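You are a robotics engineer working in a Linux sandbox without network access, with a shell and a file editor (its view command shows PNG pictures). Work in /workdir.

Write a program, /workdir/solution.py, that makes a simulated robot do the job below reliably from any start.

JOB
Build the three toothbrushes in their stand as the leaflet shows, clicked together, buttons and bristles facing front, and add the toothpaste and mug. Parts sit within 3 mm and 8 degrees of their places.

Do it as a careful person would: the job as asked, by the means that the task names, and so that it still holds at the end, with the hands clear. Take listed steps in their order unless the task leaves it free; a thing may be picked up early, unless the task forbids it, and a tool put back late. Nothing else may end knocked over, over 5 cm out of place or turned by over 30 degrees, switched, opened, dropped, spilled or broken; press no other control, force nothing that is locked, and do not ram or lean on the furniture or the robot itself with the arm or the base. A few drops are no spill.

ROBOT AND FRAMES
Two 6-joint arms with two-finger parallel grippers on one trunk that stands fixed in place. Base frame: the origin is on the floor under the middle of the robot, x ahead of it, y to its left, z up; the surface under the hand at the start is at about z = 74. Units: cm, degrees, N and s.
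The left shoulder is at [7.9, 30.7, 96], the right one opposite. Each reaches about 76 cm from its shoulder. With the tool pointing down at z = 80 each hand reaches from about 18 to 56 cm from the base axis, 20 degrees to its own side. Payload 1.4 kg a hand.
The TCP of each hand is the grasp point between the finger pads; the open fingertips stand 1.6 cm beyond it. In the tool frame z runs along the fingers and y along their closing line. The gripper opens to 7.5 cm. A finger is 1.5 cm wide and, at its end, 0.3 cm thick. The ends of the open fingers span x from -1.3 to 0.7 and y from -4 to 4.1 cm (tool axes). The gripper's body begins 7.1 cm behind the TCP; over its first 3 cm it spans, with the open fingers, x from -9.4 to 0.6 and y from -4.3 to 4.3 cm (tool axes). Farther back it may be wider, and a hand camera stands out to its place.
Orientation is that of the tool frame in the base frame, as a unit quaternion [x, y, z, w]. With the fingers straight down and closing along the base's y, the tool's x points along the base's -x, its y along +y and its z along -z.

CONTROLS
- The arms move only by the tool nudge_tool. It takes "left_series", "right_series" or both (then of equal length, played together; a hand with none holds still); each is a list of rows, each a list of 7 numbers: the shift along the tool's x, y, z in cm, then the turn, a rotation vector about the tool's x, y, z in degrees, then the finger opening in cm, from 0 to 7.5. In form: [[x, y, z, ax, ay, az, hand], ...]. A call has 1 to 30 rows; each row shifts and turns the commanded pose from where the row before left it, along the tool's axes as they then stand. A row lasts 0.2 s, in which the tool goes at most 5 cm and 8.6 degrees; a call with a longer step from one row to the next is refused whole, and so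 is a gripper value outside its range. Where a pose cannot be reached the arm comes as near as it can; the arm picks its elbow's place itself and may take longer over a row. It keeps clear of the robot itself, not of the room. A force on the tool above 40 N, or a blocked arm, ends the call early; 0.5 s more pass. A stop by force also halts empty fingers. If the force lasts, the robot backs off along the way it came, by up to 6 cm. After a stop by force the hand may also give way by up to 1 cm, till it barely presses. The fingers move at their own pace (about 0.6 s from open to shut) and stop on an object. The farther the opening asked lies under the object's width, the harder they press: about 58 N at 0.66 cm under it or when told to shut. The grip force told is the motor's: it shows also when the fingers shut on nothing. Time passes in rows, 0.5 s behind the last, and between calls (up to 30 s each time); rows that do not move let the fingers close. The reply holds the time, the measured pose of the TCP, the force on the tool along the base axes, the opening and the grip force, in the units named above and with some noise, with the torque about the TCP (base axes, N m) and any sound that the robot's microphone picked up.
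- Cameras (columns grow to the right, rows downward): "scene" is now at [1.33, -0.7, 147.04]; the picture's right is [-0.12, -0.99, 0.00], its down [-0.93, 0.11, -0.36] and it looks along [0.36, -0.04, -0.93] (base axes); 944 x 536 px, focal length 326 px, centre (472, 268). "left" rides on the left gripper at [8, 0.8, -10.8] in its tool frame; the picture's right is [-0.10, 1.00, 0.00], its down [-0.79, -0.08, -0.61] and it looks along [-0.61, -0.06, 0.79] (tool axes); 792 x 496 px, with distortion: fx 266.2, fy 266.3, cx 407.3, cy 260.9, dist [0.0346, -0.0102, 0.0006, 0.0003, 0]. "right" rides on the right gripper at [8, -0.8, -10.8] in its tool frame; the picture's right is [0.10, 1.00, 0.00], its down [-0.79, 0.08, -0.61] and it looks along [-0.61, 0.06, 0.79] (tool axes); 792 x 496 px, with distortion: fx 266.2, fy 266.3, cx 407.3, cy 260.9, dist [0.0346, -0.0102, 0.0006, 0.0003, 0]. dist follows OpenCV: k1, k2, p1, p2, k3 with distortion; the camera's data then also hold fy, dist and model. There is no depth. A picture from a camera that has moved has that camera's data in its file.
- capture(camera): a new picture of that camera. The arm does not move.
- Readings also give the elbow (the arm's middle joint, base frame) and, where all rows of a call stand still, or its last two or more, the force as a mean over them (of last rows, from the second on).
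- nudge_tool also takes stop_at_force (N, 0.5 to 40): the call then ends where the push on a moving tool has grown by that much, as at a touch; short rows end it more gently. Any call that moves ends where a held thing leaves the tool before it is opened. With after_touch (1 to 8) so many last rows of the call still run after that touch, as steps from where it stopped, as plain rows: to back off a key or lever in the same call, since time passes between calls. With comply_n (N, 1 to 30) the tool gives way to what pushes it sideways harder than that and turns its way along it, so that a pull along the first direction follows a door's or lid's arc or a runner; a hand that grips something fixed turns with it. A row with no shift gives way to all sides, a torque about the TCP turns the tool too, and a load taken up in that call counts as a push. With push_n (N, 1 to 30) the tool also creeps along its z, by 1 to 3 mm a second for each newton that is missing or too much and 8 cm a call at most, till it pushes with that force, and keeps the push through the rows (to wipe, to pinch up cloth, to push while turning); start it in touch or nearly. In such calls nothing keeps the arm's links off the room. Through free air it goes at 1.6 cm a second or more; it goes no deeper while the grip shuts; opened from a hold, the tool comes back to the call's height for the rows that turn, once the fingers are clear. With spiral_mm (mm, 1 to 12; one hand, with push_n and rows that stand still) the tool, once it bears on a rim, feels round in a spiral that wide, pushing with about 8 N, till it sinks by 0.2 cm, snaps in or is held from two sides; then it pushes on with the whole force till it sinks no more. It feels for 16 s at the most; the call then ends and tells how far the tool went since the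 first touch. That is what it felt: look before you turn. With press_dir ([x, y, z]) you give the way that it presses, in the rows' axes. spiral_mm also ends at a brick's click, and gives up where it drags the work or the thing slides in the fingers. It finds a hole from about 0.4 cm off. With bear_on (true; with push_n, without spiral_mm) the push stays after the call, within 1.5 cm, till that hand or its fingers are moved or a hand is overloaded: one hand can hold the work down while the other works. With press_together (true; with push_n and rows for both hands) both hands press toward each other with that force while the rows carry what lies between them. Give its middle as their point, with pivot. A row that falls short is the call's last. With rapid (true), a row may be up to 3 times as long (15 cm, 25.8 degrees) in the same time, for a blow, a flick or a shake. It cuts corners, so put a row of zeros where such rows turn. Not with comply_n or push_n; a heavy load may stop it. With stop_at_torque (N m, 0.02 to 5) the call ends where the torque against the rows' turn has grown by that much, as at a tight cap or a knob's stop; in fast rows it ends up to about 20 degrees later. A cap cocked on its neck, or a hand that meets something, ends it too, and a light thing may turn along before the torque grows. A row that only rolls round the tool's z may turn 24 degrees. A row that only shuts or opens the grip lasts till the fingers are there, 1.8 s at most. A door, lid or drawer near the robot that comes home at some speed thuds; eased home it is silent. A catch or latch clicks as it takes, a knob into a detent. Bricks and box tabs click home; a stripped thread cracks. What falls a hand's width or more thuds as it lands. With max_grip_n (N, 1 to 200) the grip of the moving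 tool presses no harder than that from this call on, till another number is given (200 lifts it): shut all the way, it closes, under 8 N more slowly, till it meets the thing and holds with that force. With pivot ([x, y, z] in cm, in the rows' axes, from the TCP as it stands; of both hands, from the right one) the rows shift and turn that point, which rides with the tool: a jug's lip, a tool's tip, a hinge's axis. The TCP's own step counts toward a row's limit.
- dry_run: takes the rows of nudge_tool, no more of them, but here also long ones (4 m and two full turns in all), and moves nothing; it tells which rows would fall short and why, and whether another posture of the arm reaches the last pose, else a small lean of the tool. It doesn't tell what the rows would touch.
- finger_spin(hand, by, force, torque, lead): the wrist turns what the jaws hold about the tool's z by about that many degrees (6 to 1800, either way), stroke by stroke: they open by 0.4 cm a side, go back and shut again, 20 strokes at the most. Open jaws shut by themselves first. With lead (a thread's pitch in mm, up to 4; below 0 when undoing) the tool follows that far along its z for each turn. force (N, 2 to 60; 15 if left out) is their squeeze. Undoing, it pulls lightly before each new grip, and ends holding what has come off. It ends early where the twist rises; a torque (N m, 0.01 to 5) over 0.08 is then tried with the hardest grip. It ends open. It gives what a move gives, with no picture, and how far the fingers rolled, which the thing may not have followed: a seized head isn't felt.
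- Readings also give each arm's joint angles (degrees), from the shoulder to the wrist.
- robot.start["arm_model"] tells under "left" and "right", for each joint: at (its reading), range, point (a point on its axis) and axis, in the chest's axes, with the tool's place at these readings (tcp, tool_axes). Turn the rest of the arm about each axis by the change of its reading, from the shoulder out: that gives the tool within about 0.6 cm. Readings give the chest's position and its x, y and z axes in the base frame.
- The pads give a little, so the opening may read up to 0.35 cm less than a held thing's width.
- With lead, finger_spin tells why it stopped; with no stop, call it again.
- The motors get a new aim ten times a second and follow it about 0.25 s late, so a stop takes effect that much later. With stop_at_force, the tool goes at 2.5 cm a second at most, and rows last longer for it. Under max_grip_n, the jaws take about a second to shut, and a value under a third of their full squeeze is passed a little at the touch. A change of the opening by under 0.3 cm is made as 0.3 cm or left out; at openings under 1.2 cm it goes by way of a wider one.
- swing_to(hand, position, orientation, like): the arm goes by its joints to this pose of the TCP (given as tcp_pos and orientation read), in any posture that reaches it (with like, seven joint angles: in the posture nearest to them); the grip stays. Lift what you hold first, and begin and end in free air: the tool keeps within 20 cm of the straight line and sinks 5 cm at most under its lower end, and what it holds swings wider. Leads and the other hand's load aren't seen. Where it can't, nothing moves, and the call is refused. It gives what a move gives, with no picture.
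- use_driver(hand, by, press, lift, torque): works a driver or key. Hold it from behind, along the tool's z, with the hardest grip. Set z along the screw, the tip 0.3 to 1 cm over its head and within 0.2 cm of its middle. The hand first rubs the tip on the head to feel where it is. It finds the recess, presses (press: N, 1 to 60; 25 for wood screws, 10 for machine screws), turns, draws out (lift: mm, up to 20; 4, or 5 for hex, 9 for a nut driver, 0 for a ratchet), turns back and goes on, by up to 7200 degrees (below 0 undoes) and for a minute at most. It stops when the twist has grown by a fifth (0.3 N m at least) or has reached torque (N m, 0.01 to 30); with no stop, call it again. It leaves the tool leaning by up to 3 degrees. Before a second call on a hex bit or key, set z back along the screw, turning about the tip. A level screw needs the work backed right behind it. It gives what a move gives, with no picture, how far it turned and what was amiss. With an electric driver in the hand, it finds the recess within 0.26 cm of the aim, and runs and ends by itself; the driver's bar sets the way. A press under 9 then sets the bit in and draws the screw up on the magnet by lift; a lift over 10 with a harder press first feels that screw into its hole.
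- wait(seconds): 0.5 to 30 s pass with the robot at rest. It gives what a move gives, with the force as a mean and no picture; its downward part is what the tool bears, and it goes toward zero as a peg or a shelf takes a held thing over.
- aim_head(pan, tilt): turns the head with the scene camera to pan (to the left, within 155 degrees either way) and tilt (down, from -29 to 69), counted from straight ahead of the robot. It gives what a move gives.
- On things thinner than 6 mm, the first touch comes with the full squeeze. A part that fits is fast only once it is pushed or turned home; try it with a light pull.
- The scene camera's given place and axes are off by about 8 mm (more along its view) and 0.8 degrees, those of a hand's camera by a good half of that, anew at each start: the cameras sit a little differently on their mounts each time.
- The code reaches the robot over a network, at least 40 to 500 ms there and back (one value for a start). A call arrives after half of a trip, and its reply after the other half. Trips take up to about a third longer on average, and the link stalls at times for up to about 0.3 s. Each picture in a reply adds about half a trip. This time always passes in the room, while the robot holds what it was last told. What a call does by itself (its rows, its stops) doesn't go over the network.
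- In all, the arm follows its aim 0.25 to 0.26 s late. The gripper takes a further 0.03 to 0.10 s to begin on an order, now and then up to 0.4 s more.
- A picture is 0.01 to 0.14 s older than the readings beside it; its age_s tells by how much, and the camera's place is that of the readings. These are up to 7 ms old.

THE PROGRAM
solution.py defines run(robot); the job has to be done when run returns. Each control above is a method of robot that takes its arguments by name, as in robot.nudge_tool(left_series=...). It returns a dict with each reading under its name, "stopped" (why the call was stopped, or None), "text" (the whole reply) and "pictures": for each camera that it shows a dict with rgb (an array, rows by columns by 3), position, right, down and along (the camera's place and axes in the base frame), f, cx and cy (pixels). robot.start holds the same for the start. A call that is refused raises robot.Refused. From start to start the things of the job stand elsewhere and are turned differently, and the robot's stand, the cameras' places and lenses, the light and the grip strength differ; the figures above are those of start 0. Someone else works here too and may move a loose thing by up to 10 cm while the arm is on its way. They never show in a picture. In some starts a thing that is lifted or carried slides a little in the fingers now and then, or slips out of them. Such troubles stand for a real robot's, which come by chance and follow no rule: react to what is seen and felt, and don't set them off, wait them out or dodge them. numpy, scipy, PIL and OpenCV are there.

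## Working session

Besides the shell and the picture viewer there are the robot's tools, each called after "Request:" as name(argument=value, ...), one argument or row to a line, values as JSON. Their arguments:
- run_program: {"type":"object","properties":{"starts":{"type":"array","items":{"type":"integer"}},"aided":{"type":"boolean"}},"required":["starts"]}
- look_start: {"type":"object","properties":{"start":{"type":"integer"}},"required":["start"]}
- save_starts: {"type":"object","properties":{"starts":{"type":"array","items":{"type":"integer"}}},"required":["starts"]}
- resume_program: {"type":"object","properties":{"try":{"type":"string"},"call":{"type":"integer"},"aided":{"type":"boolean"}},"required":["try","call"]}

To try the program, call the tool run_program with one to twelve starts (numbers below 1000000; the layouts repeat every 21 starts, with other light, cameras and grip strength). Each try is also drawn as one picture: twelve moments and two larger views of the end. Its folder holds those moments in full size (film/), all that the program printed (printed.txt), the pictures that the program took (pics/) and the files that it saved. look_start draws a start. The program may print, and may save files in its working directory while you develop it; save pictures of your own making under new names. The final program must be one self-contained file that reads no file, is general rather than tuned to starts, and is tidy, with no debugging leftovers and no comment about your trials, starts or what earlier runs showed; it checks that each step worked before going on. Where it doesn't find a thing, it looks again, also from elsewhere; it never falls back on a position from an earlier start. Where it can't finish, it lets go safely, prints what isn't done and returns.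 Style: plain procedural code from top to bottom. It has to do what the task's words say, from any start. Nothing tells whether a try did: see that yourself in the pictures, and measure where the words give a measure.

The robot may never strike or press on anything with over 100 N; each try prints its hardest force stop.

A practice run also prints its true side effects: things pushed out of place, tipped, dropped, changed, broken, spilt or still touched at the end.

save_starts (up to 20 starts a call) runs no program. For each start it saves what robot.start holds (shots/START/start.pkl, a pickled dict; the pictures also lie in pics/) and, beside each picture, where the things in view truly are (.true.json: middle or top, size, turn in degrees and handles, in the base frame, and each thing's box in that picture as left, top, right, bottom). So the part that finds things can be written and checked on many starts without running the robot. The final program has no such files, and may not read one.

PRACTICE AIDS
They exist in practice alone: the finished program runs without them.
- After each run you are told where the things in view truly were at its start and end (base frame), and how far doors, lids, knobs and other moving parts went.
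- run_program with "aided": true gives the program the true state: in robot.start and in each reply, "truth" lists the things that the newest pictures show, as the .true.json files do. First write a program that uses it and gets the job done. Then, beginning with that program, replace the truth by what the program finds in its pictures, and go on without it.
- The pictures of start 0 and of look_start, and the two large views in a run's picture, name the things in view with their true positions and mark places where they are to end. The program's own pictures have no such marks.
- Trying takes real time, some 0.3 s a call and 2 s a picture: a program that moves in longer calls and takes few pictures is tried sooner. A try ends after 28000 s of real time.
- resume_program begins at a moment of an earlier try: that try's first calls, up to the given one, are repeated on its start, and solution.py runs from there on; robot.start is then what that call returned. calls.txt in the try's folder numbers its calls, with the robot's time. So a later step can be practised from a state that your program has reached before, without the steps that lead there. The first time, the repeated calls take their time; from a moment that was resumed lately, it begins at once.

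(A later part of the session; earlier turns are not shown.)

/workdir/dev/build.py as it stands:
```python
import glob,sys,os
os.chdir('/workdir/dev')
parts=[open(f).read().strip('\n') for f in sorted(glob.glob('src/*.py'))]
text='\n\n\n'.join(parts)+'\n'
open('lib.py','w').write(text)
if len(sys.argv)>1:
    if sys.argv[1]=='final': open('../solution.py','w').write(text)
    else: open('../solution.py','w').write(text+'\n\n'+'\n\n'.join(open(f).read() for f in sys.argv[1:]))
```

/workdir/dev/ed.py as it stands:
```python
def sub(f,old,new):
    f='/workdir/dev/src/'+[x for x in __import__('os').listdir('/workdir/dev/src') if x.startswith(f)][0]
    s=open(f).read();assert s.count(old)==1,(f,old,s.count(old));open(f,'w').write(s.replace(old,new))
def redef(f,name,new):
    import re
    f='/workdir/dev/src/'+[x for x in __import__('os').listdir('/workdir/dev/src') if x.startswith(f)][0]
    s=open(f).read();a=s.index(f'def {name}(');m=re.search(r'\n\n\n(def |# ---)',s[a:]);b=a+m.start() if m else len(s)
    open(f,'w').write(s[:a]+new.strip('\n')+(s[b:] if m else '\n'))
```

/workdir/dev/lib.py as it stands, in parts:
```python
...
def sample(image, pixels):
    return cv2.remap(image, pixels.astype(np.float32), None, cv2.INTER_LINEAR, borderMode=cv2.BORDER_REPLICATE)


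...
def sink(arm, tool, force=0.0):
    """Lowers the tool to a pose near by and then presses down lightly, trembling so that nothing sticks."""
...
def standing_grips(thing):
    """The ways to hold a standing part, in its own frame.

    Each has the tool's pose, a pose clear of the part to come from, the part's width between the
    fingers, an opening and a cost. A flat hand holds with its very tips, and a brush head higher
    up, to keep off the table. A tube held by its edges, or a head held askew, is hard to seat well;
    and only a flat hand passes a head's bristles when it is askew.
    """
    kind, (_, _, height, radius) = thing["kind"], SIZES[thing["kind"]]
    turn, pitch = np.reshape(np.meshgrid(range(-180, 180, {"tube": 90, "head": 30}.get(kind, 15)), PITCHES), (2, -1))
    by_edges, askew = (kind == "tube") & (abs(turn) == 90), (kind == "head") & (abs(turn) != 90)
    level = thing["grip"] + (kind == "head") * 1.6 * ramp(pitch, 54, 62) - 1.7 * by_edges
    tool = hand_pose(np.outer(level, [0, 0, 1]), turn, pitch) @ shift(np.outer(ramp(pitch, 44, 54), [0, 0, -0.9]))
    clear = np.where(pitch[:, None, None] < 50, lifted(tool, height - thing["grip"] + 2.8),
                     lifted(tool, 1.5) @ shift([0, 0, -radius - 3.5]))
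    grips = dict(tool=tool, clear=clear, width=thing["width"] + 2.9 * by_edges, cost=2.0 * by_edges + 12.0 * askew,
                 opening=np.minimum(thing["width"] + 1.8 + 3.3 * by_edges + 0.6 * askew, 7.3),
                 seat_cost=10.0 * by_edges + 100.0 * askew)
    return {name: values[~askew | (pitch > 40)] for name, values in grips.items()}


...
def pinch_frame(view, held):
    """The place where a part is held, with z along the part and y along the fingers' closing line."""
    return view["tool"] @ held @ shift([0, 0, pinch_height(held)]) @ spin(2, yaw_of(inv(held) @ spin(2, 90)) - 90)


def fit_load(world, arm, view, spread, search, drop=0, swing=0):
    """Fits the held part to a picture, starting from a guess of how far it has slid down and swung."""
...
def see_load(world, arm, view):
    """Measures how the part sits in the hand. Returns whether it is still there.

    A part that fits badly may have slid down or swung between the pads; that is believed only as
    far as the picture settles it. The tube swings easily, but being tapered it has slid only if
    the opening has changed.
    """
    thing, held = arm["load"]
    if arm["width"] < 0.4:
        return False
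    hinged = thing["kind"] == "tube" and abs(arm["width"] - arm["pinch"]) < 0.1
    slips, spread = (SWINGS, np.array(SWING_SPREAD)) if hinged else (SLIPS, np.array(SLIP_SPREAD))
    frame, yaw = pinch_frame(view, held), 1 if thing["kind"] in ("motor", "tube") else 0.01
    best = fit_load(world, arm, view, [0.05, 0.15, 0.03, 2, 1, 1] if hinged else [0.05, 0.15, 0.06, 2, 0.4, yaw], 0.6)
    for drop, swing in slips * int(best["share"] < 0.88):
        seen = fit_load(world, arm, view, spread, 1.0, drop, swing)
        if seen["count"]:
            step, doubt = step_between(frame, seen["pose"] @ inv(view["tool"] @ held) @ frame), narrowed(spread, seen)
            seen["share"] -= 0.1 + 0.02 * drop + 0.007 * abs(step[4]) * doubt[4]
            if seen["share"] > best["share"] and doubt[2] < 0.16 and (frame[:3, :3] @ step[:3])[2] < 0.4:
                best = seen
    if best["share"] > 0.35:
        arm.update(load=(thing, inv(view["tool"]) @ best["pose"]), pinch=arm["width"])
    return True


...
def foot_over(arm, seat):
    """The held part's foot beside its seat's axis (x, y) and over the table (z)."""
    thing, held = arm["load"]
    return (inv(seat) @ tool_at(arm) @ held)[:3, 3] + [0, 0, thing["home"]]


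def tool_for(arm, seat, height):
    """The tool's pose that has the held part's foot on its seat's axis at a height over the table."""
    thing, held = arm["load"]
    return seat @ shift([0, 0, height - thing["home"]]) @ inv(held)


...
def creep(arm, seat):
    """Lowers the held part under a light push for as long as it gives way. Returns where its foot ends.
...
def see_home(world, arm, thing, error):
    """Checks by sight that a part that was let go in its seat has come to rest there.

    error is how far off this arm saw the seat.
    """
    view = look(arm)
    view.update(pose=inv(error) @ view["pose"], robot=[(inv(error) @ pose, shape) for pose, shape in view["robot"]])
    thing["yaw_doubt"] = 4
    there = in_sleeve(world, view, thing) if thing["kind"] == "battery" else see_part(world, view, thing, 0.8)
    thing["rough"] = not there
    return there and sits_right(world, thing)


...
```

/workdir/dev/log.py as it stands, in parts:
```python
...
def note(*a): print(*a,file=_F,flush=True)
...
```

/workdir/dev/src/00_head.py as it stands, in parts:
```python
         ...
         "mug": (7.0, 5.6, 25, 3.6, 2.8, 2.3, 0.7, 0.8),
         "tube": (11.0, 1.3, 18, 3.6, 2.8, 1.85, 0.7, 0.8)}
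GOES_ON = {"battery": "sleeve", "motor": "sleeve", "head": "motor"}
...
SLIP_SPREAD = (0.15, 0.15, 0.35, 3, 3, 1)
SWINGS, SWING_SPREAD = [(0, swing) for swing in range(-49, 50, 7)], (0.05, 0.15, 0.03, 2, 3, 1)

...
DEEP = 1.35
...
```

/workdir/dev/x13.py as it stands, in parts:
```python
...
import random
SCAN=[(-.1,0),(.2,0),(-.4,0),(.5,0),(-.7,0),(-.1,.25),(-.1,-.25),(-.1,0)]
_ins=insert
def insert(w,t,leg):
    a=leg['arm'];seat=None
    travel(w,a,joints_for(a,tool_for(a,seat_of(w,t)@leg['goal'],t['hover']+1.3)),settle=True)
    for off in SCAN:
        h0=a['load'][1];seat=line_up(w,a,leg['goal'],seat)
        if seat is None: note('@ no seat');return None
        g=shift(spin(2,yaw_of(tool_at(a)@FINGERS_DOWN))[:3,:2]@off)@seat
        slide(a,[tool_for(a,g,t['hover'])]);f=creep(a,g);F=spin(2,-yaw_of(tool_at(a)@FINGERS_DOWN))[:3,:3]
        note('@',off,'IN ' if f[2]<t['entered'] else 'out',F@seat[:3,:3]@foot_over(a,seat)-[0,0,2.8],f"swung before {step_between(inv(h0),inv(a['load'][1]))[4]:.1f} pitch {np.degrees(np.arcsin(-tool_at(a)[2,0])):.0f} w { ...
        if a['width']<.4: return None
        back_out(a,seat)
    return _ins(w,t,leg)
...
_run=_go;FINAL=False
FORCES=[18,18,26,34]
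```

Request:
run_program(
  starts=[86,98,101,132,140,141,151,136,134,121],
  aided=true,
)

```text
start 86: the program ran to its end; ended at 377 s after 135 calls; force stops 0; side effects: none; picture: runs/046_start86/film.png
truly, at the start (base frame, cm): toothbrush stand middle [66.7, -3.9, 75.4], turned -102.0 degrees; battery sleeve middle [41.2, -0.6, 76.4], turned 58.0 degrees; toothbrush battery middle [54.6, -1.7, 76.5], turned 159.0 degrees; battery sleeve middle [50.0, 28.1, 76.4], turned -124.0 degrees; toothbrush battery middle [47.8, 22.1, 76.5], turned 39.0 degrees; battery sleeve middle [46.6, 4.8, 76.4], turned 142.0 degrees; toothbrush battery middle [53.3, 7.2, 76.5], turned -148.0 degrees; toothpaste tube middle [38.7, 35.7, 80.3], turned -140.0 degrees; tooth mug middle [59.6, 20.5, 78.2], turned -93.0 degrees; motor unit middle [49.7, -21.8, 80.0], turned -108.0 degrees; brush head middle [40.9, -25.8, 78.5], turned -108.0 degrees; motor unit middle [47.7, -28.0, 80.0], turned -108.0 degrees; brush head middle [44.9, -13.4, 78.5], turned -108.0 degrees; motor unit middle [51.8, -15.7, 80.0], turned -108.0 degrees; brush head middle [42.9, -19.6, 78.5], turned -108.0 degrees; cell block middle [41.0, 12.0, 74.9], turned -90.0 degrees
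truly, at the end (base frame, cm): toothbrush stand middle [66.7, -3.9, 75.4], turned -102.0 degrees; battery sleeve middle [41.2, -0.6, 76.4], turned 58.0 degrees; toothbrush battery middle [54.6, -1.7, 76.5], turned 159.0 degrees; battery sleeve middle [50.0, 28.1, 76.4], turned -124.0 degrees; toothbrush battery middle [47.8, 22.1, 76.5], turned 39.0 degrees; battery sleeve middle [46.6, 4.8, 76.4], turned 142.0 degrees; toothbrush battery middle [53.3, 7.2, 76.5], turned -148.0 degrees; toothpaste tube middle [66.0, -9.3, 81.1], turned 82.0 degrees; tooth mug middle [59.6, 20.5, 78.2], turned -93.0 degrees; motor unit middle [49.7, -21.8, 80.0], turned -108.0 degrees; brush head middle [40.9, -25.8, 78.5], turned -108.0 degrees; motor unit middle [47.7, -28.0, 80.0], turned -108.0 degrees; brush head middle [44.9, -13.4, 78.5], turned -108.0 degrees; motor unit middle [51.8, -15.7, 80.0], turned -108.0 degrees; brush head middle [42.9, -19.6, 78.5], turned -108.0 degrees
force 18
placed True

start 98: the program ran to its end; ended at 353 s after 117 calls; force stops 0; side effects: none; picture: runs/046_start98/film.png
truly, at the start (base frame, cm): toothbrush stand middle [47.7, 11.2, 75.4], turned -65.0 degrees; battery sleeve middle [42.8, 43.3, 76.4], turned 23.0 degrees; toothbrush battery middle [31.7, 12.9, 76.5], turned -90.0 degrees; battery sleeve middle [67.0, 35.3, 76.4], turned 154.0 degrees; toothbrush battery middle [43.6, 38.9, 76.5], turned -19.0 degrees; battery sleeve middle [36.6, 44.3, 76.4], turned 41.0 degrees; toothbrush battery middle [26.7, -6.3, 76.5], turned 126.0 degrees; toothpaste tube middle [51.4, 49.6, 80.3], turned 166.0 degrees; tooth mug middle [52.9, 39.3, 78.2], turned 72.0 degrees; motor unit middle [56.3, -18.5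, 80.0], turned -76.0 degrees; brush head middle [50.9, -26.5, 78.5], turned -76.0 degrees; motor unit middle [57.9, -24.8, 80.0], turned -76.0 degrees; brush head middle [47.8, -13.9, 78.5], turned -76.0 degrees; motor unit middle [54.8, -12.2, 80.0], turned -76.0 degrees; brush head middle [49.4, -20.2, 78.5], turned -76.0 degrees; cell block middle [31.0, 27.0, 74.9], turned -90.0 degrees
truly, at the end (base frame, cm): toothbrush stand middle [47.7, 11.2, 75.4], turned -65.0 degrees; battery sleeve middle [42.8, 43.3, 76.4], turned 23.0 degrees; toothbrush battery middle [31.7, 12.9, 76.5], turned -90.0 degrees; battery sleeve middle [67.0, 35.3, 76.4], turned 154.0 degrees; toothbrush battery middle [43.6, 38.9, 76.5], turned -19.0 degrees; battery sleeve middle [36.6, 44.3, 76.4], turned 41.0 degrees; toothbrush battery middle [26.7, -6.3, 76.5], turned 126.0 degrees; toothpaste tube middle [50.3, 6.5, 81.1], turned 116.0 degrees; tooth mug middle [52.9, 39.3, 78.2], turned 72.0 degrees; motor unit middle [56.3, -18.5, 80.0], turned -76.0 degrees; brush head middle [50.9, -26.5, 78.5], turned -76.0 degrees; motor unit middle [57.9, -24.8, 80.0], turned -76.0 degrees; brush head middle [47.8, -13.9, 78.5], turned -76.0 degrees; motor unit middle [54.8, -12.2, 80.0], turned -76.0 degrees; brush head middle [49.4, -20.2, 78.5], turned -76.0 degrees; cell block middle [31.0, 27.0, 74.9], turned -90.0 degrees
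force 18
placed True

start 101: the program ran to its end; ended at 345 s after 118 calls; force stops 0; side effects: none; picture: runs/046_start101/film.png
truly, at the start (base frame, cm): toothbrush stand middle [61.7, -4.0, 75.4], turned 68.0 degrees; battery sleeve middle [47.4, 12.8, 76.4], turned 46.0 degrees; toothbrush battery middle [56.2, 26.4, 76.5], turned -52.0 degrees; battery sleeve middle [41.3, 36.2, 76.4], turned -100.0 degrees; toothbrush battery middle [37.9, 25.1, 76.5], turned -61.0 degrees; battery sleeve middle [47.9, 18.4, 76.4], turned -171.0 degrees; toothbrush battery middle [48.3, 4.6, 76.5], turned -177.0 degrees; toothpaste tube middle [59.6, 37.4, 80.3], turned 101.0 degrees; tooth mug middle [66.4, 24.7, 78.2], turned 52.0 degrees; motor unit middle [48.3, -36.6, 80.0], turned -112.0 degrees; brush head middle [39.2, -40.0, 78.5], turned -112.0 degrees; motor unit middle [45.9, -42.7, 80.0], turned -112.0 degrees; brush head middle [44.0, -28.0, 78.5], turned -112.0 degrees; motor unit middle [50.7, -30.6, 80.0], turned -112.0 degrees; brush head middle [41.6, -34.0, 78.5], turned -112.0 degrees; peg board middle [45.0, -35.4, 75.3], turned -112.0 degrees
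truly, at the end (base frame, cm): toothbrush stand middle [61.7, -4.0, 75.4], turned 68.0 degrees; battery sleeve middle [47.4, 12.8, 76.4], turned 46.0 degrees; toothbrush battery middle [56.2, 26.4, 76.5], turned -52.0 degrees; battery sleeve middle [41.3, 36.2, 76.4], turned -100.0 degrees; toothbrush battery middle [37.9, 25.1, 76.5], turned -61.0 degrees; battery sleeve middle [47.9, 18.4, 76.4], turned -171.0 degrees; toothbrush battery middle [48.3, 4.6, 76.5], turned -177.0 degrees; toothpaste tube middle [63.3, 1.1, 81.1], turned 61.0 degrees; tooth mug middle [66.4, 24.7, 78.2], turned 52.0 degrees; motor unit middle [48.3, -36.6, 80.0], turned -112.0 degrees; brush head middle [39.2, -40.0, 78.5], turned -112.0 degrees; motor unit middle [45.9, -42.7, 80.0], turned -112.0 degrees; brush head middle [44.0, -28.0, 78.5], turned -112.0 degrees; motor unit middle [50.7, -30.6, 80.0], turned -112.0 degrees; brush head middle [41.6, -34.0, 78.5], turned -112.0 degrees; peg board middle [45.0, -35.4, 75.3], turned -112.0 degrees
force 26
placed True

start 132: the program ran to its end; ended at 324 s after 115 calls; force stops 0; side effects: none; picture: runs/046_start132/film.png
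truly, at the start (base frame, cm): toothbrush stand middle [62.1, -9.8, 75.4], turned 61.0 degrees; battery sleeve middle [55.7, 11.0, 76.4], turned -35.0 degrees; toothbrush battery middle [47.0, 9.7, 76.5], turned -86.0 degrees; battery sleeve middle [57.5, 18.3, 76.4], turned 62.0 degrees; toothbrush battery middle [37.3, 21.1, 76.5], turned 78.0 degrees; battery sleeve middle [49.2, 25.9, 76.4], turned -33.0 degrees; toothbrush battery middle [45.3, -5.9, 76.5], turned 178.0 degrees; toothpaste tube middle [61.3, 33.9, 80.3], turned -32.0 degrees; tooth mug middle [65.8, 15.8, 78.2], turned -50.0 degrees; motor unit middle [50.7, -38.9, 80.0], turned -56.0 degrees; brush head middle [48.4, -48.3, 78.5], turned -56.0 degrees; motor unit middle [54.4, -44.3, 80.0], turned -56.0 degrees; brush head middle [41.1, -37.6, 78.5], turned -56.0 degrees; motor unit middle [47.1, -33.5, 80.0], turned -56.0 degrees; brush head middle [44.8, -43.0, 78.5], turned -56.0 degrees; peg board middle [47.8, -40.9, 75.3], turned -56.0 degrees
truly, at the end (base frame, cm): toothbrush stand middle [62.1, -9.8, 75.4], turned 61.0 degrees; battery sleeve middle [55.7, 11.0, 76.4], turned -35.0 degrees; toothbrush battery middle [47.0, 9.7, 76.5], turned -86.0 degrees; battery sleeve middle [57.5, 18.3, 76.4], turned 62.0 degrees; toothbrush battery middle [37.3, 21.1, 76.5], turned 78.0 degrees; battery sleeve middle [49.2, 25.9, 76.4], turned -33.0 degrees; toothbrush battery middle [45.3, -5.9, 76.5], turned 178.0 degrees; toothpaste tube middle [64.4, -5.0, 81.1], turned -127.0 degrees; tooth mug middle [65.8, 15.8, 78.2], turned -50.0 degrees; motor unit middle [50.7, -38.9, 80.0], turned -56.0 degrees; brush head middle [48.4, -48.3, 78.5], turned -56.0 degrees; motor unit middle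 [54.4, -44.3, 80.0], turned -56.0 degrees; brush head middle [41.1, -37.6, 78.5], turned -56.0 degrees; motor unit middle [47.1, -33.5, 80.0], turned -56.0 degrees; brush head middle [44.8, -43.0, 78.5], turned -56.0 degrees; peg board middle [47.8, -40.9, 75.3], turned -56.0 degrees
force 34
placed True

start 140: the program ran to its end; ended at 406 s after 134 calls; force stops 0; side effects: none; picture: runs/046_start140/film.png
truly, at the start (base frame, cm): toothbrush stand middle [47.7, 11.2, 75.4], turned -65.0 degrees; battery sleeve middle [42.8, 43.3, 76.4], turned 23.0 degrees; toothbrush battery middle [31.7, 12.9, 76.5], turned -90.0 degrees; battery sleeve middle [67.0, 35.3, 76.4], turned 154.0 degrees; toothbrush battery middle [43.6, 38.9, 76.5], turned -19.0 degrees; battery sleeve middle [36.6, 44.3, 76.4], turned 41.0 degrees; toothbrush battery middle [26.7, -6.3, 76.5], turned 126.0 degrees; toothpaste tube middle [51.4, 49.6, 80.3], turned 166.0 degrees; tooth mug middle [52.9, 39.3, 78.2], turned 72.0 degrees; motor unit middle [56.3, -18.5, 80.0], turned -76.0 degrees; brush head middle [50.9, -26.5, 78.5], turned -76.0 degrees; motor unit middle [57.9, -24.8, 80.0], turned -76.0 degrees; brush head middle [47.8, -13.9, 78.5], turned -76.0 degrees; motor unit middle [54.8, -12.2, 80.0], turned -76.0 degrees; brush head middle [49.4, -20.2, 78.5], turned -76.0 degrees; cell block middle [31.0, 27.0, 74.9], turned -90.0 degrees
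truly, at the end (base frame, cm): toothbrush stand middle [47.7, 11.2, 75.4], turned -65.0 degrees; battery sleeve middle [42.8, 43.3, 76.4], turned 23.0 degrees; toothbrush battery middle [31.7, 12.9, 76.5], turned -90.0 degrees; battery sleeve middle [67.0, 35.3, 76.4], turned 154.0 degrees; toothbrush battery middle [43.6, 38.9, 76.5], turned -19.0 degrees; battery sleeve middle [36.6, 44.3, 76.4], turned 41.0 degrees; toothbrush battery middle [26.7, -6.3, 76.5], turned 126.0 degrees; toothpaste tube middle [50.4, 6.4, 81.1], turned 120.0 degrees; tooth mug middle [52.9, 39.3, 78.2], turned 72.0 degrees; motor unit middle [56.3, -18.5, 80.0], turned -76.0 degrees; brush head middle [50.9, -26.5, 78.5], turned -76.0 degrees; motor unit middle [57.9, -24.8, 80.0], turned -76.0 degrees; brush head middle [47.8, -13.9, 78.5], turned -76.0 degrees; motor unit middle [54.8, -12.2, 80.0], turned -76.0 degrees; brush head middle [49.4, -20.2, 78.5], turned -76.0 degrees; cell block middle [31.0, 27.0, 74.9], turned -90.0 degrees
force 34
placed True

start 141: the program ran to its end; ended at 458 s after 157 calls; force stops 0; side effects: none; picture: runs/046_start141/film.png
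truly, at the start (base frame, cm): toothbrush stand middle [46.0, 10.0, 75.4], turned -90.0 degrees; battery sleeve middle [63.0, 56.5, 76.4], turned 64.0 degrees; toothbrush battery middle [37.2, 13.1, 76.5], turned 67.0 degrees; battery sleeve middle [47.9, 43.9, 76.4], turned 179.0 degrees; toothbrush battery middle [34.6, 8.2, 76.5], turned -13.0 degrees; battery sleeve middle [37.7, 49.5, 76.4], turned 9.0 degrees; toothbrush battery middle [37.0, 3.4, 76.5], turned 151.0 degrees; toothpaste tube middle [49.4, 35.2, 80.3], turned 153.0 degrees; tooth mug middle [54.4, 22.3, 78.2], turned -1.0 degrees; motor unit middle [51.3, -19.3, 80.0], turned -65.0 degrees; brush head middle [47.6, -28.3, 78.5], turned -65.0 degrees; motor unit middle [54.1, -25.2, 80.0], turned -65.0 degrees; brush head middle [42.0, -16.6, 78.5], turned -65.0 degrees; motor unit middle [48.5, -13.5, 80.0], turned -65.0 degrees; brush head middle [44.8, -22.4, 78.5], turned -65.0 degrees; cell block middle [31.0, 22.0, 74.9], turned -90.0 degrees
truly, at the end (base frame, cm): toothbrush stand middle [46.0, 10.0, 75.4], turned -90.0 degrees; battery sleeve middle [63.0, 56.5, 76.4], turned 64.0 degrees; toothbrush battery middle [37.2, 13.1, 76.5], turned 67.0 degrees; battery sleeve middle [47.9, 43.9, 76.4], turned 179.0 degrees; toothbrush battery middle [34.6, 8.2, 76.5], turned -13.0 degrees; battery sleeve middle [37.7, 49.5, 76.4], turned 9.0 degrees; toothbrush battery middle [37.0, 3.4, 76.5], turned 151.0 degrees; toothpaste tube middle [46.5, 4.6, 81.1], turned 90.0 degrees; tooth mug middle [54.4, 22.3, 78.2], turned -1.0 degrees; motor unit middle [51.3, -19.3, 80.0], turned -65.0 degrees; brush head middle [47.6, -28.3, 78.5], turned -65.0 degrees; motor unit middle [54.1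, -25.2, 80.0], turned -65.0 degrees; brush head middle [42.0, -16.6, 78.5], turned -65.0 degrees; motor unit middle [48.5, -13.5, 80.0], turned -65.0 degrees; brush head middle [44.8, -22.4, 78.5], turned -65.0 degrees; cell block middle [31.0, 22.0, 74.9], turned -90.0 degrees
force 26
placed True

start 151: the program ran to its end; ended at 632 s after 214 calls; force stops 0; side effects: none; picture: runs/046_start151/film.png
truly, at the start (base frame, cm): toothbrush stand middle [47.1, -2.4, 75.4], turned 90.0 degrees; battery sleeve middle [24.1, 2.5, 76.4], turned 127.0 degrees; toothbrush battery middle [49.6, 46.2, 76.5], turned 149.0 degrees; battery sleeve middle [55.0, -1.4, 76.4], turned -4.0 degrees; toothbrush battery middle [32.1, -17.0, 76.5], turned 63.0 degrees; battery sleeve middle [30.9, 26.3, 76.4], turned -86.0 degrees; toothbrush battery middle [37.2, 10.9, 76.5], turned 168.0 degrees; toothpaste tube middle [55.9, 33.8, 80.3], turned 47.0 degrees; tooth mug middle [49.6, 22.4, 78.2], turned 54.0 degrees; motor unit middle [55.9, -33.2, 80.0], turned -87.0 degrees; brush head middle [49.1, -40.1, 78.5], turned -87.0 degrees; motor unit middle [56.3, -39.7, 80.0], turned -87.0 degrees; brush head middle [48.3, -27.1, 78.5], turned -87.0 degrees; motor unit middle [55.5, -26.7, 80.0], turned -87.0 degrees; brush head middle [48.7, -33.6, 78.5], turned -87.0 degrees; cell block middle [31.0, 12.0, 74.9], turned -90.0 degrees
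truly, at the end (base frame, cm): toothbrush stand middle [47.1, -2.4, 75.4], turned 90.0 degrees; battery sleeve middle [24.1, 2.5, 76.4], turned 127.0 degrees; toothbrush battery middle [49.6, 46.2, 76.5], turned 149.0 degrees; battery sleeve middle [55.0, -1.4, 76.4], turned -4.0 degrees; toothbrush battery middle [32.1, -17.0, 76.5], turned 63.0 degrees; battery sleeve middle [30.9, 26.3, 76.4], turned -86.0 degrees; toothbrush battery middle [37.2, 10.9, 76.5], turned 168.0 degrees; toothpaste tube middle [46.7, 3.0, 81.1], turned -89.0 degrees; tooth mug middle [49.6, 22.4, 78.2], turned 54.0 degrees; motor unit middle [55.9, -33.2, 80.0], turned -87.0 degrees; brush head middle [49.1, -40.1, 78.5], turned -87.0 degrees; motor unit middle [56.3, -39.7, 80.0], turned -87.0 degrees; brush head middle [48.3, -27.1, 78.5], turned -87.0 degrees; motor unit middle [55.5, -26.7, 80.0], turned -87.0 degrees; brush head middle [48.7, -33.6, 78.5], turned -87.0 degrees
force 18
placed True

start 136: the program ran to its end; ended at 395 s after 139 calls; force stops 0; side effects: none; picture: runs/046_start136/film.png
truly, at the start (base frame, cm): toothbrush stand middle [51.0, 0.0, 75.4], turned -90.0 degrees; battery sleeve middle [45.1, 36.6, 76.4], turned -176.0 degrees; toothbrush battery middle [63.3, -5.5, 76.5], turned 88.0 degrees; battery sleeve middle [49.1, 43.2, 76.4], turned -28.0 degrees; toothbrush battery middle [42.8, 6.9, 76.5], turned 102.0 degrees; battery sleeve middle [51.0, 26.5, 76.4], turned -73.0 degrees; toothbrush battery middle [60.4, -22.0, 76.5], turned 151.0 degrees; toothpaste tube middle [66.1, 30.1, 80.3], turned 174.0 degrees; tooth mug middle [62.7, 10.0, 78.2], turned 12.0 degrees; motor unit middle [49.1, -35.8, 80.0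], turned -72.0 degrees; brush head middle [44.3, -44.2, 78.5], turned -72.0 degrees; motor unit middle [51.2, -42.0, 80.0], turned -72.0 degrees; brush head middle [40.3, -31.9, 78.5], turned -72.0 degrees; motor unit middle [47.1, -29.7, 80.0], turned -72.0 degrees; brush head middle [42.3, -38.1, 78.5], turned -72.0 degrees; peg board middle [45.8, -36.9, 75.3], turned -72.0 degrees
truly, at the end (base frame, cm): toothbrush stand middle [51.0, 0.0, 75.4], turned -90.0 degrees; battery sleeve middle [45.1, 36.6, 76.4], turned -176.0 degrees; toothbrush battery middle [63.3, -5.5, 76.5], turned 88.0 degrees; battery sleeve middle [49.1, 43.2, 76.4], turned -28.0 degrees; toothbrush battery middle [42.8, 6.9, 76.5], turned 102.0 degrees; battery sleeve middle [51.0, 26.5, 76.4], turned -73.0 degrees; toothbrush battery middle [60.4, -22.0, 76.5], turned 151.0 degrees; toothpaste tube middle [51.4, -5.4, 81.1], turned -91.0 degrees; tooth mug middle [62.7, 10.0, 78.2], turned 12.0 degrees; motor unit middle [49.1, -35.8, 80.0], turned -72.0 degrees; brush head middle [44.3, -44.2, 78.5], turned -72.0 degrees; motor unit middle [51.2, -42.0, 80.0], turned -72.0 degrees; brush head middle [40.3, -31.9, 78.5], turned -72.0 degrees; motor unit middle [47.1, -29.7, 80.0], turned -72.0 degrees; brush head middle [42.3, -38.1, 78.5], turned -72.0 degrees; peg board middle [45.8, -36.9, 75.3], turned -72.0 degrees
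force 18
placed True

start 134: the program ran to its end; ended at 385 s after 133 calls; force stops 0; side effects: none; picture: runs/046_start134/film.png
truly, at the start (base frame, cm): toothbrush stand middle [50.8, 10.4, 75.4], turned -88.0 degrees; battery sleeve middle [61.4, 19.3, 76.4], turned 151.0 degrees; toothbrush battery middle [51.4, 49.3, 76.5], turned -96.0 degrees; battery sleeve middle [38.8, 8.6, 76.4], turned 1.0 degrees; toothbrush battery middle [68.4, 37.8, 76.5], turned 136.0 degrees; battery sleeve middle [37.1, 43.6, 76.4], turned -119.0 degrees; toothbrush battery middle [61.3, 2.2, 76.5], turned -12.0 degrees; toothpaste tube middle [52.5, 33.2, 80.3], turned -63.0 degrees; tooth mug middle [60.9, 33.7, 78.2], turned -136.0 degrees; motor unit middle [55.0, -18.4, 80.0], turned -53.0 degrees; brush head middle [53.1, -27.9, 78.5], turned -53.0 degrees; motor unit middle [58.8, -23.6, 80.0], turned -53.0 degrees; brush head middle [45.3, -17.5, 78.5], turned -53.0 degrees; motor unit middle [51.1, -13.2, 80.0], turned -53.0 degrees; brush head middle [49.2, -22.7, 78.5], turned -53.0 degrees; cell block middle [41.0, 22.0, 74.9], turned -90.0 degrees
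truly, at the end (base frame, cm): toothbrush stand middle [50.8, 10.4, 75.4], turned -88.0 degrees; battery sleeve middle [61.4, 19.3, 76.4], turned 151.0 degrees; toothbrush battery middle [51.4, 49.3, 76.5], turned -96.0 degrees; battery sleeve middle [38.8, 8.6, 76.4], turned 1.0 degrees; toothbrush battery middle [68.4, 37.8, 76.5], turned 136.0 degrees; battery sleeve middle [37.1, 43.6, 76.4], turned -119.0 degrees; toothbrush battery middle [61.3, 2.2, 76.5], turned -12.0 degrees; toothpaste tube middle [51.4, 5.0, 81.1], turned 95.0 degrees; tooth mug middle [60.9, 33.7, 78.2], turned -136.0 degrees; motor unit middle [55.0, -18.4, 80.0], turned -53.0 degrees; brush head middle [53.1, -27.9, 78.5], turned -53.0 degrees; motor unit middle [58.8, -23.6, 80.0], turned -53.0 degrees; brush head middle [45.3, -17.5, 78.5], turned -53.0 degrees; motor unit middle [51.1, -13.2, 80.0], turned -53.0 degrees; brush head middle [49.2, -22.7, 78.5], turned -53.0 degrees
force 34
placed True

start 121: the program ran to its end; ended at 424 s after 139 calls; force stops 0; side effects: none; picture: runs/046_start121/film.png
truly, at the start (base frame, cm): toothbrush stand middle [40.4, 6.8, 75.4], turned -87.0 degrees; battery sleeve middle [20.9, 21.4, 76.4], turned 87.0 degrees; toothbrush battery middle [30.8, -3.7, 76.5], turned 136.0 degrees; battery sleeve middle [27.1, 5.5, 76.4], turned 61.0 degrees; toothbrush battery middle [55.4, 11.2, 76.5], turned -107.0 degrees; battery sleeve middle [31.8, 42.6, 76.4], turned -32.0 degrees; toothbrush battery middle [37.5, 36.3, 76.5], turned -129.0 degrees; toothpaste tube middle [58.4, 40.0, 80.3], turned 10.0 degrees; tooth mug middle [52.3, 22.8, 78.2], turned -131.0 degrees; motor unit middle [50.5, -23.9,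 80.0], turned -108.0 degrees; brush head middle [41.6, -27.8, 78.5], turned -108.0 degrees; motor unit middle [48.4, -30.0, 80.0], turned -108.0 degrees; brush head middle [45.6, -15.4, 78.5], turned -108.0 degrees; motor unit middle [52.5, -17.7, 80.0], turned -108.0 degrees; brush head middle [43.6, -21.6, 78.5], turned -108.0 degrees; cell block middle [26.0, 22.0, 74.9], turned -90.0 degrees
truly, at the end (base frame, cm): toothbrush stand middle [40.4, 6.8, 75.4], turned -87.0 degrees; battery sleeve middle [20.9, 21.4, 76.4], turned 87.0 degrees; toothbrush battery middle [30.8, -3.7, 76.5], turned 136.0 degrees; battery sleeve middle [27.1, 5.5, 76.4], turned 61.0 degrees; toothbrush battery middle [55.4, 11.2, 76.5], turned -107.0 degrees; battery sleeve middle [31.8, 42.6, 76.4], turned -32.0 degrees; toothbrush battery middle [37.5, 36.3, 76.5], turned -129.0 degrees; toothpaste tube middle [41.1, 1.4, 81.1], turned 95.0 degrees; tooth mug middle [52.3, 22.8, 78.2], turned -131.0 degrees; motor unit middle [50.5, -23.9, 80.0], turned -108.0 degrees; brush head middle [41.6, -27.8, 78.5], turned -108.0 degrees; motor unit middle [48.4, -30.0, 80.0], turned -108.0 degrees; brush head middle [45.6, -15.4, 78.5], turned -108.0 degrees; motor unit middle [52.5, -17.7, 80.0], turned -108.0 degrees; brush head middle [43.6, -21.6, 78.5], turned -108.0 degrees; cell block middle [26.0, 22.0, 74.9], turned -90.0 degrees
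force 18
placed True
```

```bash
cd /workdir/dev; for d in /workdir/runs/046*; do echo "--- $(basename $d) $(grep '^@ force' $d/notes.txt) $(grep '^==' $d/notes.txt | tail -1 | cut -c4-45) $(grep 'grip' $d/notes.txt | tail -1)"; grep '^@ (\|^@ no\|TUBE IN\|TEXT\|GONE\|CANNOT' $d/notes.txt | sed 's/swung before/sw/;s/pitch /p/;s/^@ //' | tr -s ' ' | cut -c1-100; done
```

```text
--- 046_start101 @ force 26 tube.b left head 11 pitch 62 cost 19.3   c   grip 45 4.03 24.5
(-0.1, 0) IN [-0.06 -0.06 -1.41] sw 0.6 p60 w 4.0
(0.2, 0) IN [ 0.2 -0.09 -1.31] sw 0.5 p60 w 4.0
(-0.4, 0) out [ 0.02 0.1 -0.87] sw 0.2 p60 w 4.0
(0.5, 0) out [ 0.72 0.05 -0.2 ] sw 0.5 p60 w 4.0
(-0.7, 0) out [ 0.07 -0.01 -0.48] sw -0.2 p61 w 4.0
(-0.1, 0.25) IN [-0.08 0.2 -1.46] sw -0.1 p59 w 4.0
(-0.1, -0.25) IN [ 0.02 -0.19 -1.24] sw 0.9 p59 w 4.0
(-0.1, 0) IN [-0.04 -0.22 -1.45] sw 0.6 p58 w 4.0
 TUBE IN 0.86
--- 046_start121 @ force 18 tube.b right head 30 pitch 37 cost 1.4   c   grip 57 1.15 18.7
(-0.1, 0) out [ 0.27 -0.41 -0.29] sw -0.0 p38 w 1.15
(0.2, 0) IN [ 0.16 0.07 -1.42] sw -4.3 p42 w 1.15
(-0.4, 0) out [-0.1 -0.35 -0.23] sw 0.5 p42 w 1.15
(0.5, 0) out [ 0.87 -0.35 -0.15] sw -3.9 p46 w 1.15
(-0.7, 0) out [-0.19 -0.45 -0.28] sw -0.9 p47 w 1.15
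(-0.1, 0.25) IN [-0.04 0.19 -1.52] sw -4.0 p50 w 1.15
(-0.1, -0.25) IN [-0.18 -0.27 -1.42] sw 1.2 p49 w 1.15
(-0.1, 0) IN [-0.11 -0.05 -1.55] sw 1.9 p47 w 1.12
 TUBE IN 0.83
--- 046_start132 @ force 34 tube.b left head 59 pitch 62 cost 20.0   c   grip 45 4.03 29.4
(-0.1, 0) out [ 0.26 -0.22 -0.19] sw 0.1 p63 w 4.03
(0.2, 0) out [ 0.49 -0.12 -0.17] sw -0.3 p63 w 4.03
(-0.4, 0) IN [-0.14 -0.06 -0.98] sw 0.2 p63 w 4.03
(0.5, 0) out [ 0.85 -0.01 -0.23] sw 0.8 p62 w 4.03
(-0.7, 0) out [-0.37 0.02 -0.22] sw -0.3 p62 w 4.03
(-0.1, 0.25) IN [-0.04 0.14 -1.34] sw -0.5 p62 w 4.03
(-0.1, -0.25) IN [ 0.04 -0.23 -1.18] sw 0.5 p62 w 3.99
(-0.1, 0) IN [ 0.01 0.09 -1.05] sw 0.5 p62 w 3.99
 TUBE IN 0.84
--- 046_start134 @ force 34 tube.b right head 15 pitch 44 cost 2.4   c   grip 59 1.04 31.6
(-0.1, 0) IN [-0.36 -0.13 -1.46] sw 0.4 p43 w 1.04
(0.2, 0) IN [ 0.06 0.17 -1.61] sw 0.7 p43 w 1.03
(-0.4, 0) out [ 0.19 -0.36 -0.54] sw 0.4 p44 w 1.03
(0.5, 0) IN [ 0.42 -0.15 -1.2 ] sw -3.3 p46 w 1.03
(-0.7, 0) out [-0.04 -0.23 -0.47] sw -1.1 p48 w 1.03
(-0.1, 0.25) out [ 0.24 0.24 -0.93] sw -1.0 p48 w 1.01
(-0.1, -0.25) out [ 0.39 -0.83 -0.27] sw -1.2 p50 w 1.01
(-0.1, 0) IN [ 0.08 -0.06 -1.74] sw -0.8 p50 w 1.01
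 TUBE IN 0.84
--- 046_start136 @ force 18 tube.b right head -15 pitch 37 cost 1.6      grip 60 1.13 15.7
(-0.1, 0) out [ 0.55 -0.34 -0.6 ] sw 0.7 p37 w 1.13
(0.2, 0) IN [ 0.1 -0.07 -1.41] sw -10.1 p46 w 1.13
(-0.4, 0) out [ 0.29 -0.45 -0.59] sw 0.3 p47 w 1.13
(0.5, 0) IN [ 0.46 0.09 -1.66] sw -7.3 p53 w 1.13
(-0.7, 0) out [-0.04 -0.44 -0.53] sw -0.5 p55 w 1.1
(-0.1, 0.25) IN [ 0.01 0.35 -1.5 ] sw -8.4 p62 w 0.91
(-0.1, -0.25) out [ 0.17 -0.68 -0.07] sw -1.1 p64 w 0.91
(-0.1, 0) out [ 0.11 -0.16 -0.1 ] sw -0.8 p64 w 0.91
 TUBE IN 0.81
--- 046_start140 @ force 34 tube.b right head 105 pitch 58 cost 30.9     grip 42 3.91 29.0
(-0.1, 0) IN [-0.06 -0.13 -1.32] sw -0.0 p62 w 3.89
(0.2, 0) IN [ 0.17 0.01 -1.38] sw 0.5 p61 w 3.89
(-0.4, 0) out [-0.13 -0.23 -0.14] sw -0.4 p62 w 3.89
(0.5, 0) out [ 0.68 -0.37 -0.18] sw -0.1 p62 w 3.89
(-0.7, 0) out [-0.66 -0.45 -0.22] sw -0.3 p62 w 3.89
(-0.1, 0.25) IN [ 0.06 0.19 -1.21] sw 0.3 p62 w 3.89
(-0.1, -0.25) out [ 0.14 -0.33 -0.27] sw 0.8 p61 w 3.89
(-0.1, 0) IN [ 0.24 0.02 -1.11] sw 0.7 p61 w 3.89
 TUBE IN 0.85
--- 046_start141 @ force 26 tube.b right head 90 pitch 30 cost 1.1   c   grip 62 1.06 28.0
(-0.1, 0) IN [-0.12 -0.01 -1.43] sw -0.3 p30 w 1.06
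(0.2, 0) out [ 0.62 -0.49 -0.11] sw 0.2 p31 w 1.06
(-0.4, 0) IN [-0.33 -0.07 -1.63] sw -0.8 p31 w 1.06
(0.5, 0) out [ 0.71 -0.4 -0.03] sw 1.0 p31 w 1.06
(-0.7, 0) out [-0.36 -0.24 -0.2 ] sw -0.2 p31 w 1.06
(-0.1, 0.25) IN [-0.06 0.38 -1.51] sw -3.9 p34 w 1.05
(-0.1, -0.25) IN [-0.15 -0.14 -1.59] sw -0.2 p34 w 1.05
(-0.1, 0) out [ 0.26 -0.48 0.03] sw 0.3 p35 w 0.88
 TUBE IN 0.83
--- 046_start151 @ force 18 tube.b left head -45 pitch 50 cost 6.1   c   grip 143 0.92 19.7
(-0.1, 0) IN [-0.12 0.1 -1.3 ] sw 0.8 p29 w 1.06
(0.2, 0) out [ 0.64 0.26 -0.14] sw 0.7 p29 w 1.05
 CANNOT SEAT
no seat
(-0.1, 0) IN [-0.16 -0.09 -1.51] sw 0.4 p36 w 1.08
(0.2, 0) out [ 0.51 0.27 -0.18] sw 0.5 p37 w 1.08
(-0.4, 0) IN [-0.3 0.08 -1.22] sw 0.8 p35 w 1.06
(0.5, 0) out [ 1.06 0.15 -0.15] sw 1.1 p35 w 1.06
(-0.7, 0) out [-0.32 0.29 -0.29] sw 0.7 p34 w 1.06
(-0.1, 0.25) IN [-0.11 0.18 -1.51] sw -0.3 p34 w 1.06
(-0.1, -0.25) IN [-0.13 -0.24 -1.42] sw 2.1 p32 w 1.06
 CANNOT SEAT
no seat
(-0.1, 0) IN [-0.09 0.14 -1.44] sw 0.3 p49 w 0.92
(0.2, 0) out [ 0.45 0.16 -0.24] sw 0.3 p49 w 0.92
(-0.4, 0) IN [-0.38 0.12 -1.4 ] sw 0.5 p48 w 0.92
(0.5, 0) out [ 0.74 0.41 -0.24] sw 1.8 p47 w 0.92
(-0.7, 0) IN [-0.7 -0.04 -1.35] sw 0.4 p46 w 0.89
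(-0.1, 0.25) IN [-0.12 0.29 -1.36] sw 3.1 p43 w 0.89
(-0.1, -0.25) IN [-0.05 -0.2 -1.31] sw 0.1 p43 w 0.89
(-0.1, 0) IN [-0.08 0.03 -1.29] sw 0.7 p42 w 0.89
 TUBE IN 0.76
--- 046_start86 @ force 18 tube.b right head 60 pitch 62 cost 20.0      grip 63 4.09 14.9
(-0.1, 0) IN [ 0. 0.05 -1.18] sw 0.2 p59 w 4.0
(0.2, 0) IN [ 0.15 -0.08 -1.45] sw 1.9 p57 w 3.98
(-0.4, 0) out [ 0.09 0.11 -0.3 ] sw 0.7 p57 w 3.98
(0.5, 0) out [ 0.85 0.15 -0.11] sw -1.1 p57 w 3.95
(-0.7, 0) out [-0.24 -0.03 -0.3 ] sw 0.0 p58 w 3.95
(-0.1, 0.25) IN [-0.28 0.1 -1.48] sw -0.5 p57 w 3.95
(-0.1, -0.25) IN [-0.21 -0.09 -1.27] sw 2.6 p55 w 3.92
(-0.1, 0) IN [-0.05 -0.04 -1.31] sw 2.9 p52 w 3.89
 TUBE IN 0.86
--- 046_start98 @ force 18 tube.b left head 77 pitch 62 cost 21.1   c   grip 43 4.19 13.8
(-0.1, 0) IN [ 0.29 -0.03 -1.13] sw 5.6 p57 w 4.1
(0.2, 0) IN [ 0.4 0.11 -1.47] sw 0.4 p56 w 4.1
(-0.4, 0) out [ 0.22 -0.34 -0.56] sw 0.8 p56 w 4.1
(0.5, 0) IN [ 0.51 -0.03 -1.29] sw -1.2 p56 w 4.1
(-0.7, 0) out [-0.1 -0.35 -0.53] sw -0.1 p58 w 4.1
(-0.1, 0.25) IN [ 0.54 0.18 -1.08] sw -1.0 p58 w 4.1
(-0.1, -0.25) IN [ 0.33 -0.29 -0.97] sw -0.1 p58 w 4.1
(-0.1, 0) out [ 0.41 -0.37 -0.52] sw 0.1 p58 w 4.1
 TUBE IN 0.77
```

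```bash
cd /workdir/dev; for s in 101 132 140 86 98 134 121; do d=/workdir/runs/046_start$s; echo "--- $s"; grep '  turn\|TURN\|^==\|  see \|  load\|home\|TUBE IN' $d/notes.txt | awk '/^==/{printf "\n  LEG p%s: ",$7;next} /  turn/{printf "turn(d%s %s) ",$7,$NF;next} /TURN/{printf "TURN(d%s %s) ",$5,$NF;next} /  see /{printf "see(%s) ",$NF;next} /  load/{printf "%s ",$NF;next} {printf "%s ",$1}'; echo; done
```

```text
--- 101
turn(d2.5 y-0) TURN(d2.5 y-0) 
  LEG p62: see(y1) see(y0) see(y-1) see(y-1) y-2 y-3 y-3 y-3 y-4 y-5 y-6 y-6 y-7 y-6 y-7 y-7 y-7 y-7 y-7 y-7 y-7 y-7 y-8 TUBE see(y-4) home 
--- 132
turn(d1.7 y-0) TURN(d1.7 y-0) 
  LEG p62: see(y0) see(y-1) see(y-1) see(y-1) y-1 y-1 y-1 y-2 y-2 y-2 y-3 y-3 y-4 y-4 y-5 y-5 y-6 y-6 y-7 y-6 y-7 y-7 y-8 TUBE see(y-4) home 
--- 140
turn(d1.7 y-0) TURN(d1.7 y-0) 
  LEG p62: see(y1) see(y0) y1 y1 y1 y1 y1 y1 y1 y0 y0 y0 y1 y0 y1 y0 y1 y0 y-0 y-0 y-0 y-1 y-1 y-1 y-1 TUBE see(y8) 
  LEG p58: see(y1) 
--- 86
turn(d1.6 y0) TURN(d1.6 y0) 
  LEG p20: see(y1) see(y2) y1 y1 
  LEG p62: see(y0) see(y0) see(y0) see(y1) see(y1) y1 y1 y1 y1 y1 y2 y1 y2 y2 y3 y2 y4 y3 y4 y3 y4 y4 y5 y4 TUBE see(y2) home 
--- 98
turn(d1.7 y-0) TURN(d1.7 y-0) 
  LEG p62: see(y0) see(y-0) see(y-0) y-0 y1 y0 y0 y0 y0 y-0 y0 y-0 y1 y1 y1 y0 y1 y1 y1 y1 y1 y1 TUBE see(y5) home 
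--- 134
turn(d1.9 y0) TURN(d1.9 y0) 
  LEG p20: see(y0) see(y0) y-0 y-0 
  LEG p44: see(y-2) see(y-1) y-0 y-0 y0 y-0 y-0 y1 y1 y0 y-0 y-1 y-0 y-1 y-1 y-1 y-0 y-0 y-0 y0 y-1 TUBE see(y1) home 
--- 121
turn(d2.8 y-1) TURN(d2.8 y-1) 
  LEG p20: see(y-0) see(y1) y0 y0 
  LEG p37: see(y1) see(y-1) y-0 y0 y0 y1 y1 y1 y1 y2 y2 y2 y2 y2 y2 y3 y2 y2 y2 y2 y2 y2 y2 y2 y2 TUBE see(y0) home 
```

```bash
cd /workdir/dev; for s in 101 132 86 140; do d=/workdir/runs/046_start$s; echo -n "$s: "; grep '  load' $d/notes.txt | sed 's/.*rot \[//;s/\].*//' | awk '{x+=$3;printf "%.1f ",x}'; echo; done; grep -A12 'TUBE IN' /workdir/runs/046_start140/notes.txt | cut -c1-170
```

```text
101: 1.0 1.7 2.3 2.7 3.3 4.1 4.9 5.2 5.8 6.0 6.3 6.3 6.3 6.4 6.4 6.3 6.4 6.4 6.5 
132: -0.0 0.2 0.4 0.5 0.9 1.0 1.5 1.6 2.3 3.0 3.6 4.1 4.6 4.9 5.3 5.6 5.8 6.0 6.6 
86: 0.5 1.1 0.7 0.5 0.3 0.3 0.2 -0.0 -0.2 -0.5 -0.7 -1.0 -1.2 -1.5 -1.7 -1.9 -2.1 -2.4 -2.6 -3.0 -3.2 
140: -0.3 -0.2 -0.1 -0.0 0.0 0.1 0.2 0.2 0.2 0.2 0.2 0.2 0.2 0.3 0.4 0.5 0.8 1.0 1.1 1.5 1.7 1.9 2.0 
  TUBE IN 0.85
  see 125 True 0.77 0.76 0.78 [-0.44 -0.11  0.   -9.66] |true [ 0.4   0.11 -0.  ] z74.8 t0 y8
  NOT HOME 125
  END True placed False
== tube.b right head 105 pitch 58 cost 30.9  relay [62.  6.] tilt 0 call 125
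  see 129 True 0.16 0.67 0.72 [0.61 0.69 0.01 6.56] |true [-0.18 -0.56 -0.01] z74.8 t0 y1
  TAKE FAILED width 3.1
  END False placed False
  STALL tube.b 1
real 457 cpu 74
```

```bash
cd /workdir/dev; cat > e.py <<'E'
from ed import *
sub('00','''"tube": (11.0, 1.3, 18,''','''"tube": (11.0, 1.2, 26,''')
sub('80','''    far as the picture settles it. The tube swings easily, but being tapered it has slid only if
    the opening has changed.
''','''    far as the picture settles it. The tube swings easily, but being tapered it has slid only if
    the opening has changed; held by its edges, it doesn't show its turn.
''')
sub('80','''    frame, yaw = pinch_frame(view, held), 1 if thing["kind"] in ("motor", "tube") else 0.01
    best = fit_load(world, arm, view, [0.05, 0.15, 0.03, 2, 1, 1] if hinged else [0.05, 0.15, 0.06, 2, 0.4, yaw], 0.6)
''','''    frame, yaw = pinch_frame(view, held), 1 if thing["kind"] in ("motor", "tube") and arm["width"] < 3 else 0.01
    best = fit_load(world, arm, view, [0.05, 0.15, 0.03, 2, 1, yaw] if hinged else [0.05, 0.15, 0.06, 2, 0.4, yaw], 0.6)
''')
sub('00','(0.05, 0.15, 0.03, 2, 3, 1)','(0.05, 0.15, 0.03, 2, 3, 0.3)')
sub('80','''    thing["yaw_doubt"] = 4
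''','''    thing["yaw_doubt"] = 1
''')
sub('61','width=thing["width"] + 2.9 * by_edges','width=thing["width"] + 2.95 * by_edges')
E
python3 e.py; python3 - <<'E'
s=open('/workdir/dev/x13.py').read()
s=s.replace("SCAN=[(-.1,0),(.2,0),(-.4,0),(.5,0),(-.7,0),(-.1,.25),(-.1,-.25),(-.1,0)]","""SCAN=[(m,o) for o in[(-.05,0),(-.25,0),(.15,0),(-.05,0)] for m in random.sample([0,1.0,1.6],3)]
def creep2(arm,seat,F):
    thing=arm['load'][0];height=thing['rim']
    for _ in range(3):
        sink(arm,tool_for(arm,seat,height-0.3),F)
        before,height=height,foot_over(arm,seat)[2]
        if not thing['rim']-DEEP<height<before-0.2 or arm['adrift']: break
    return foot_over(arm,seat)""").replace("for off in SCAN:","for m,off in SCAN[:]:\n        SCAN.pop(0)").replace("f=creep(a,g)","f=creep2(a,g,m) if m else creep(a,g)").replace("note('@',off,","note('@',off,'m',m,").replace("FORCES=[18,18,26,34]","FORCES=[26]")
open('/workdir/dev/x14.py','w').write(s)
E
python3 build.py log.py hooks.py x14.py; python3 -c "import sys;sys.path.insert(0,'/workdir');import os;os.chdir('/tmp');import solution"
```

```text
(no output)
```

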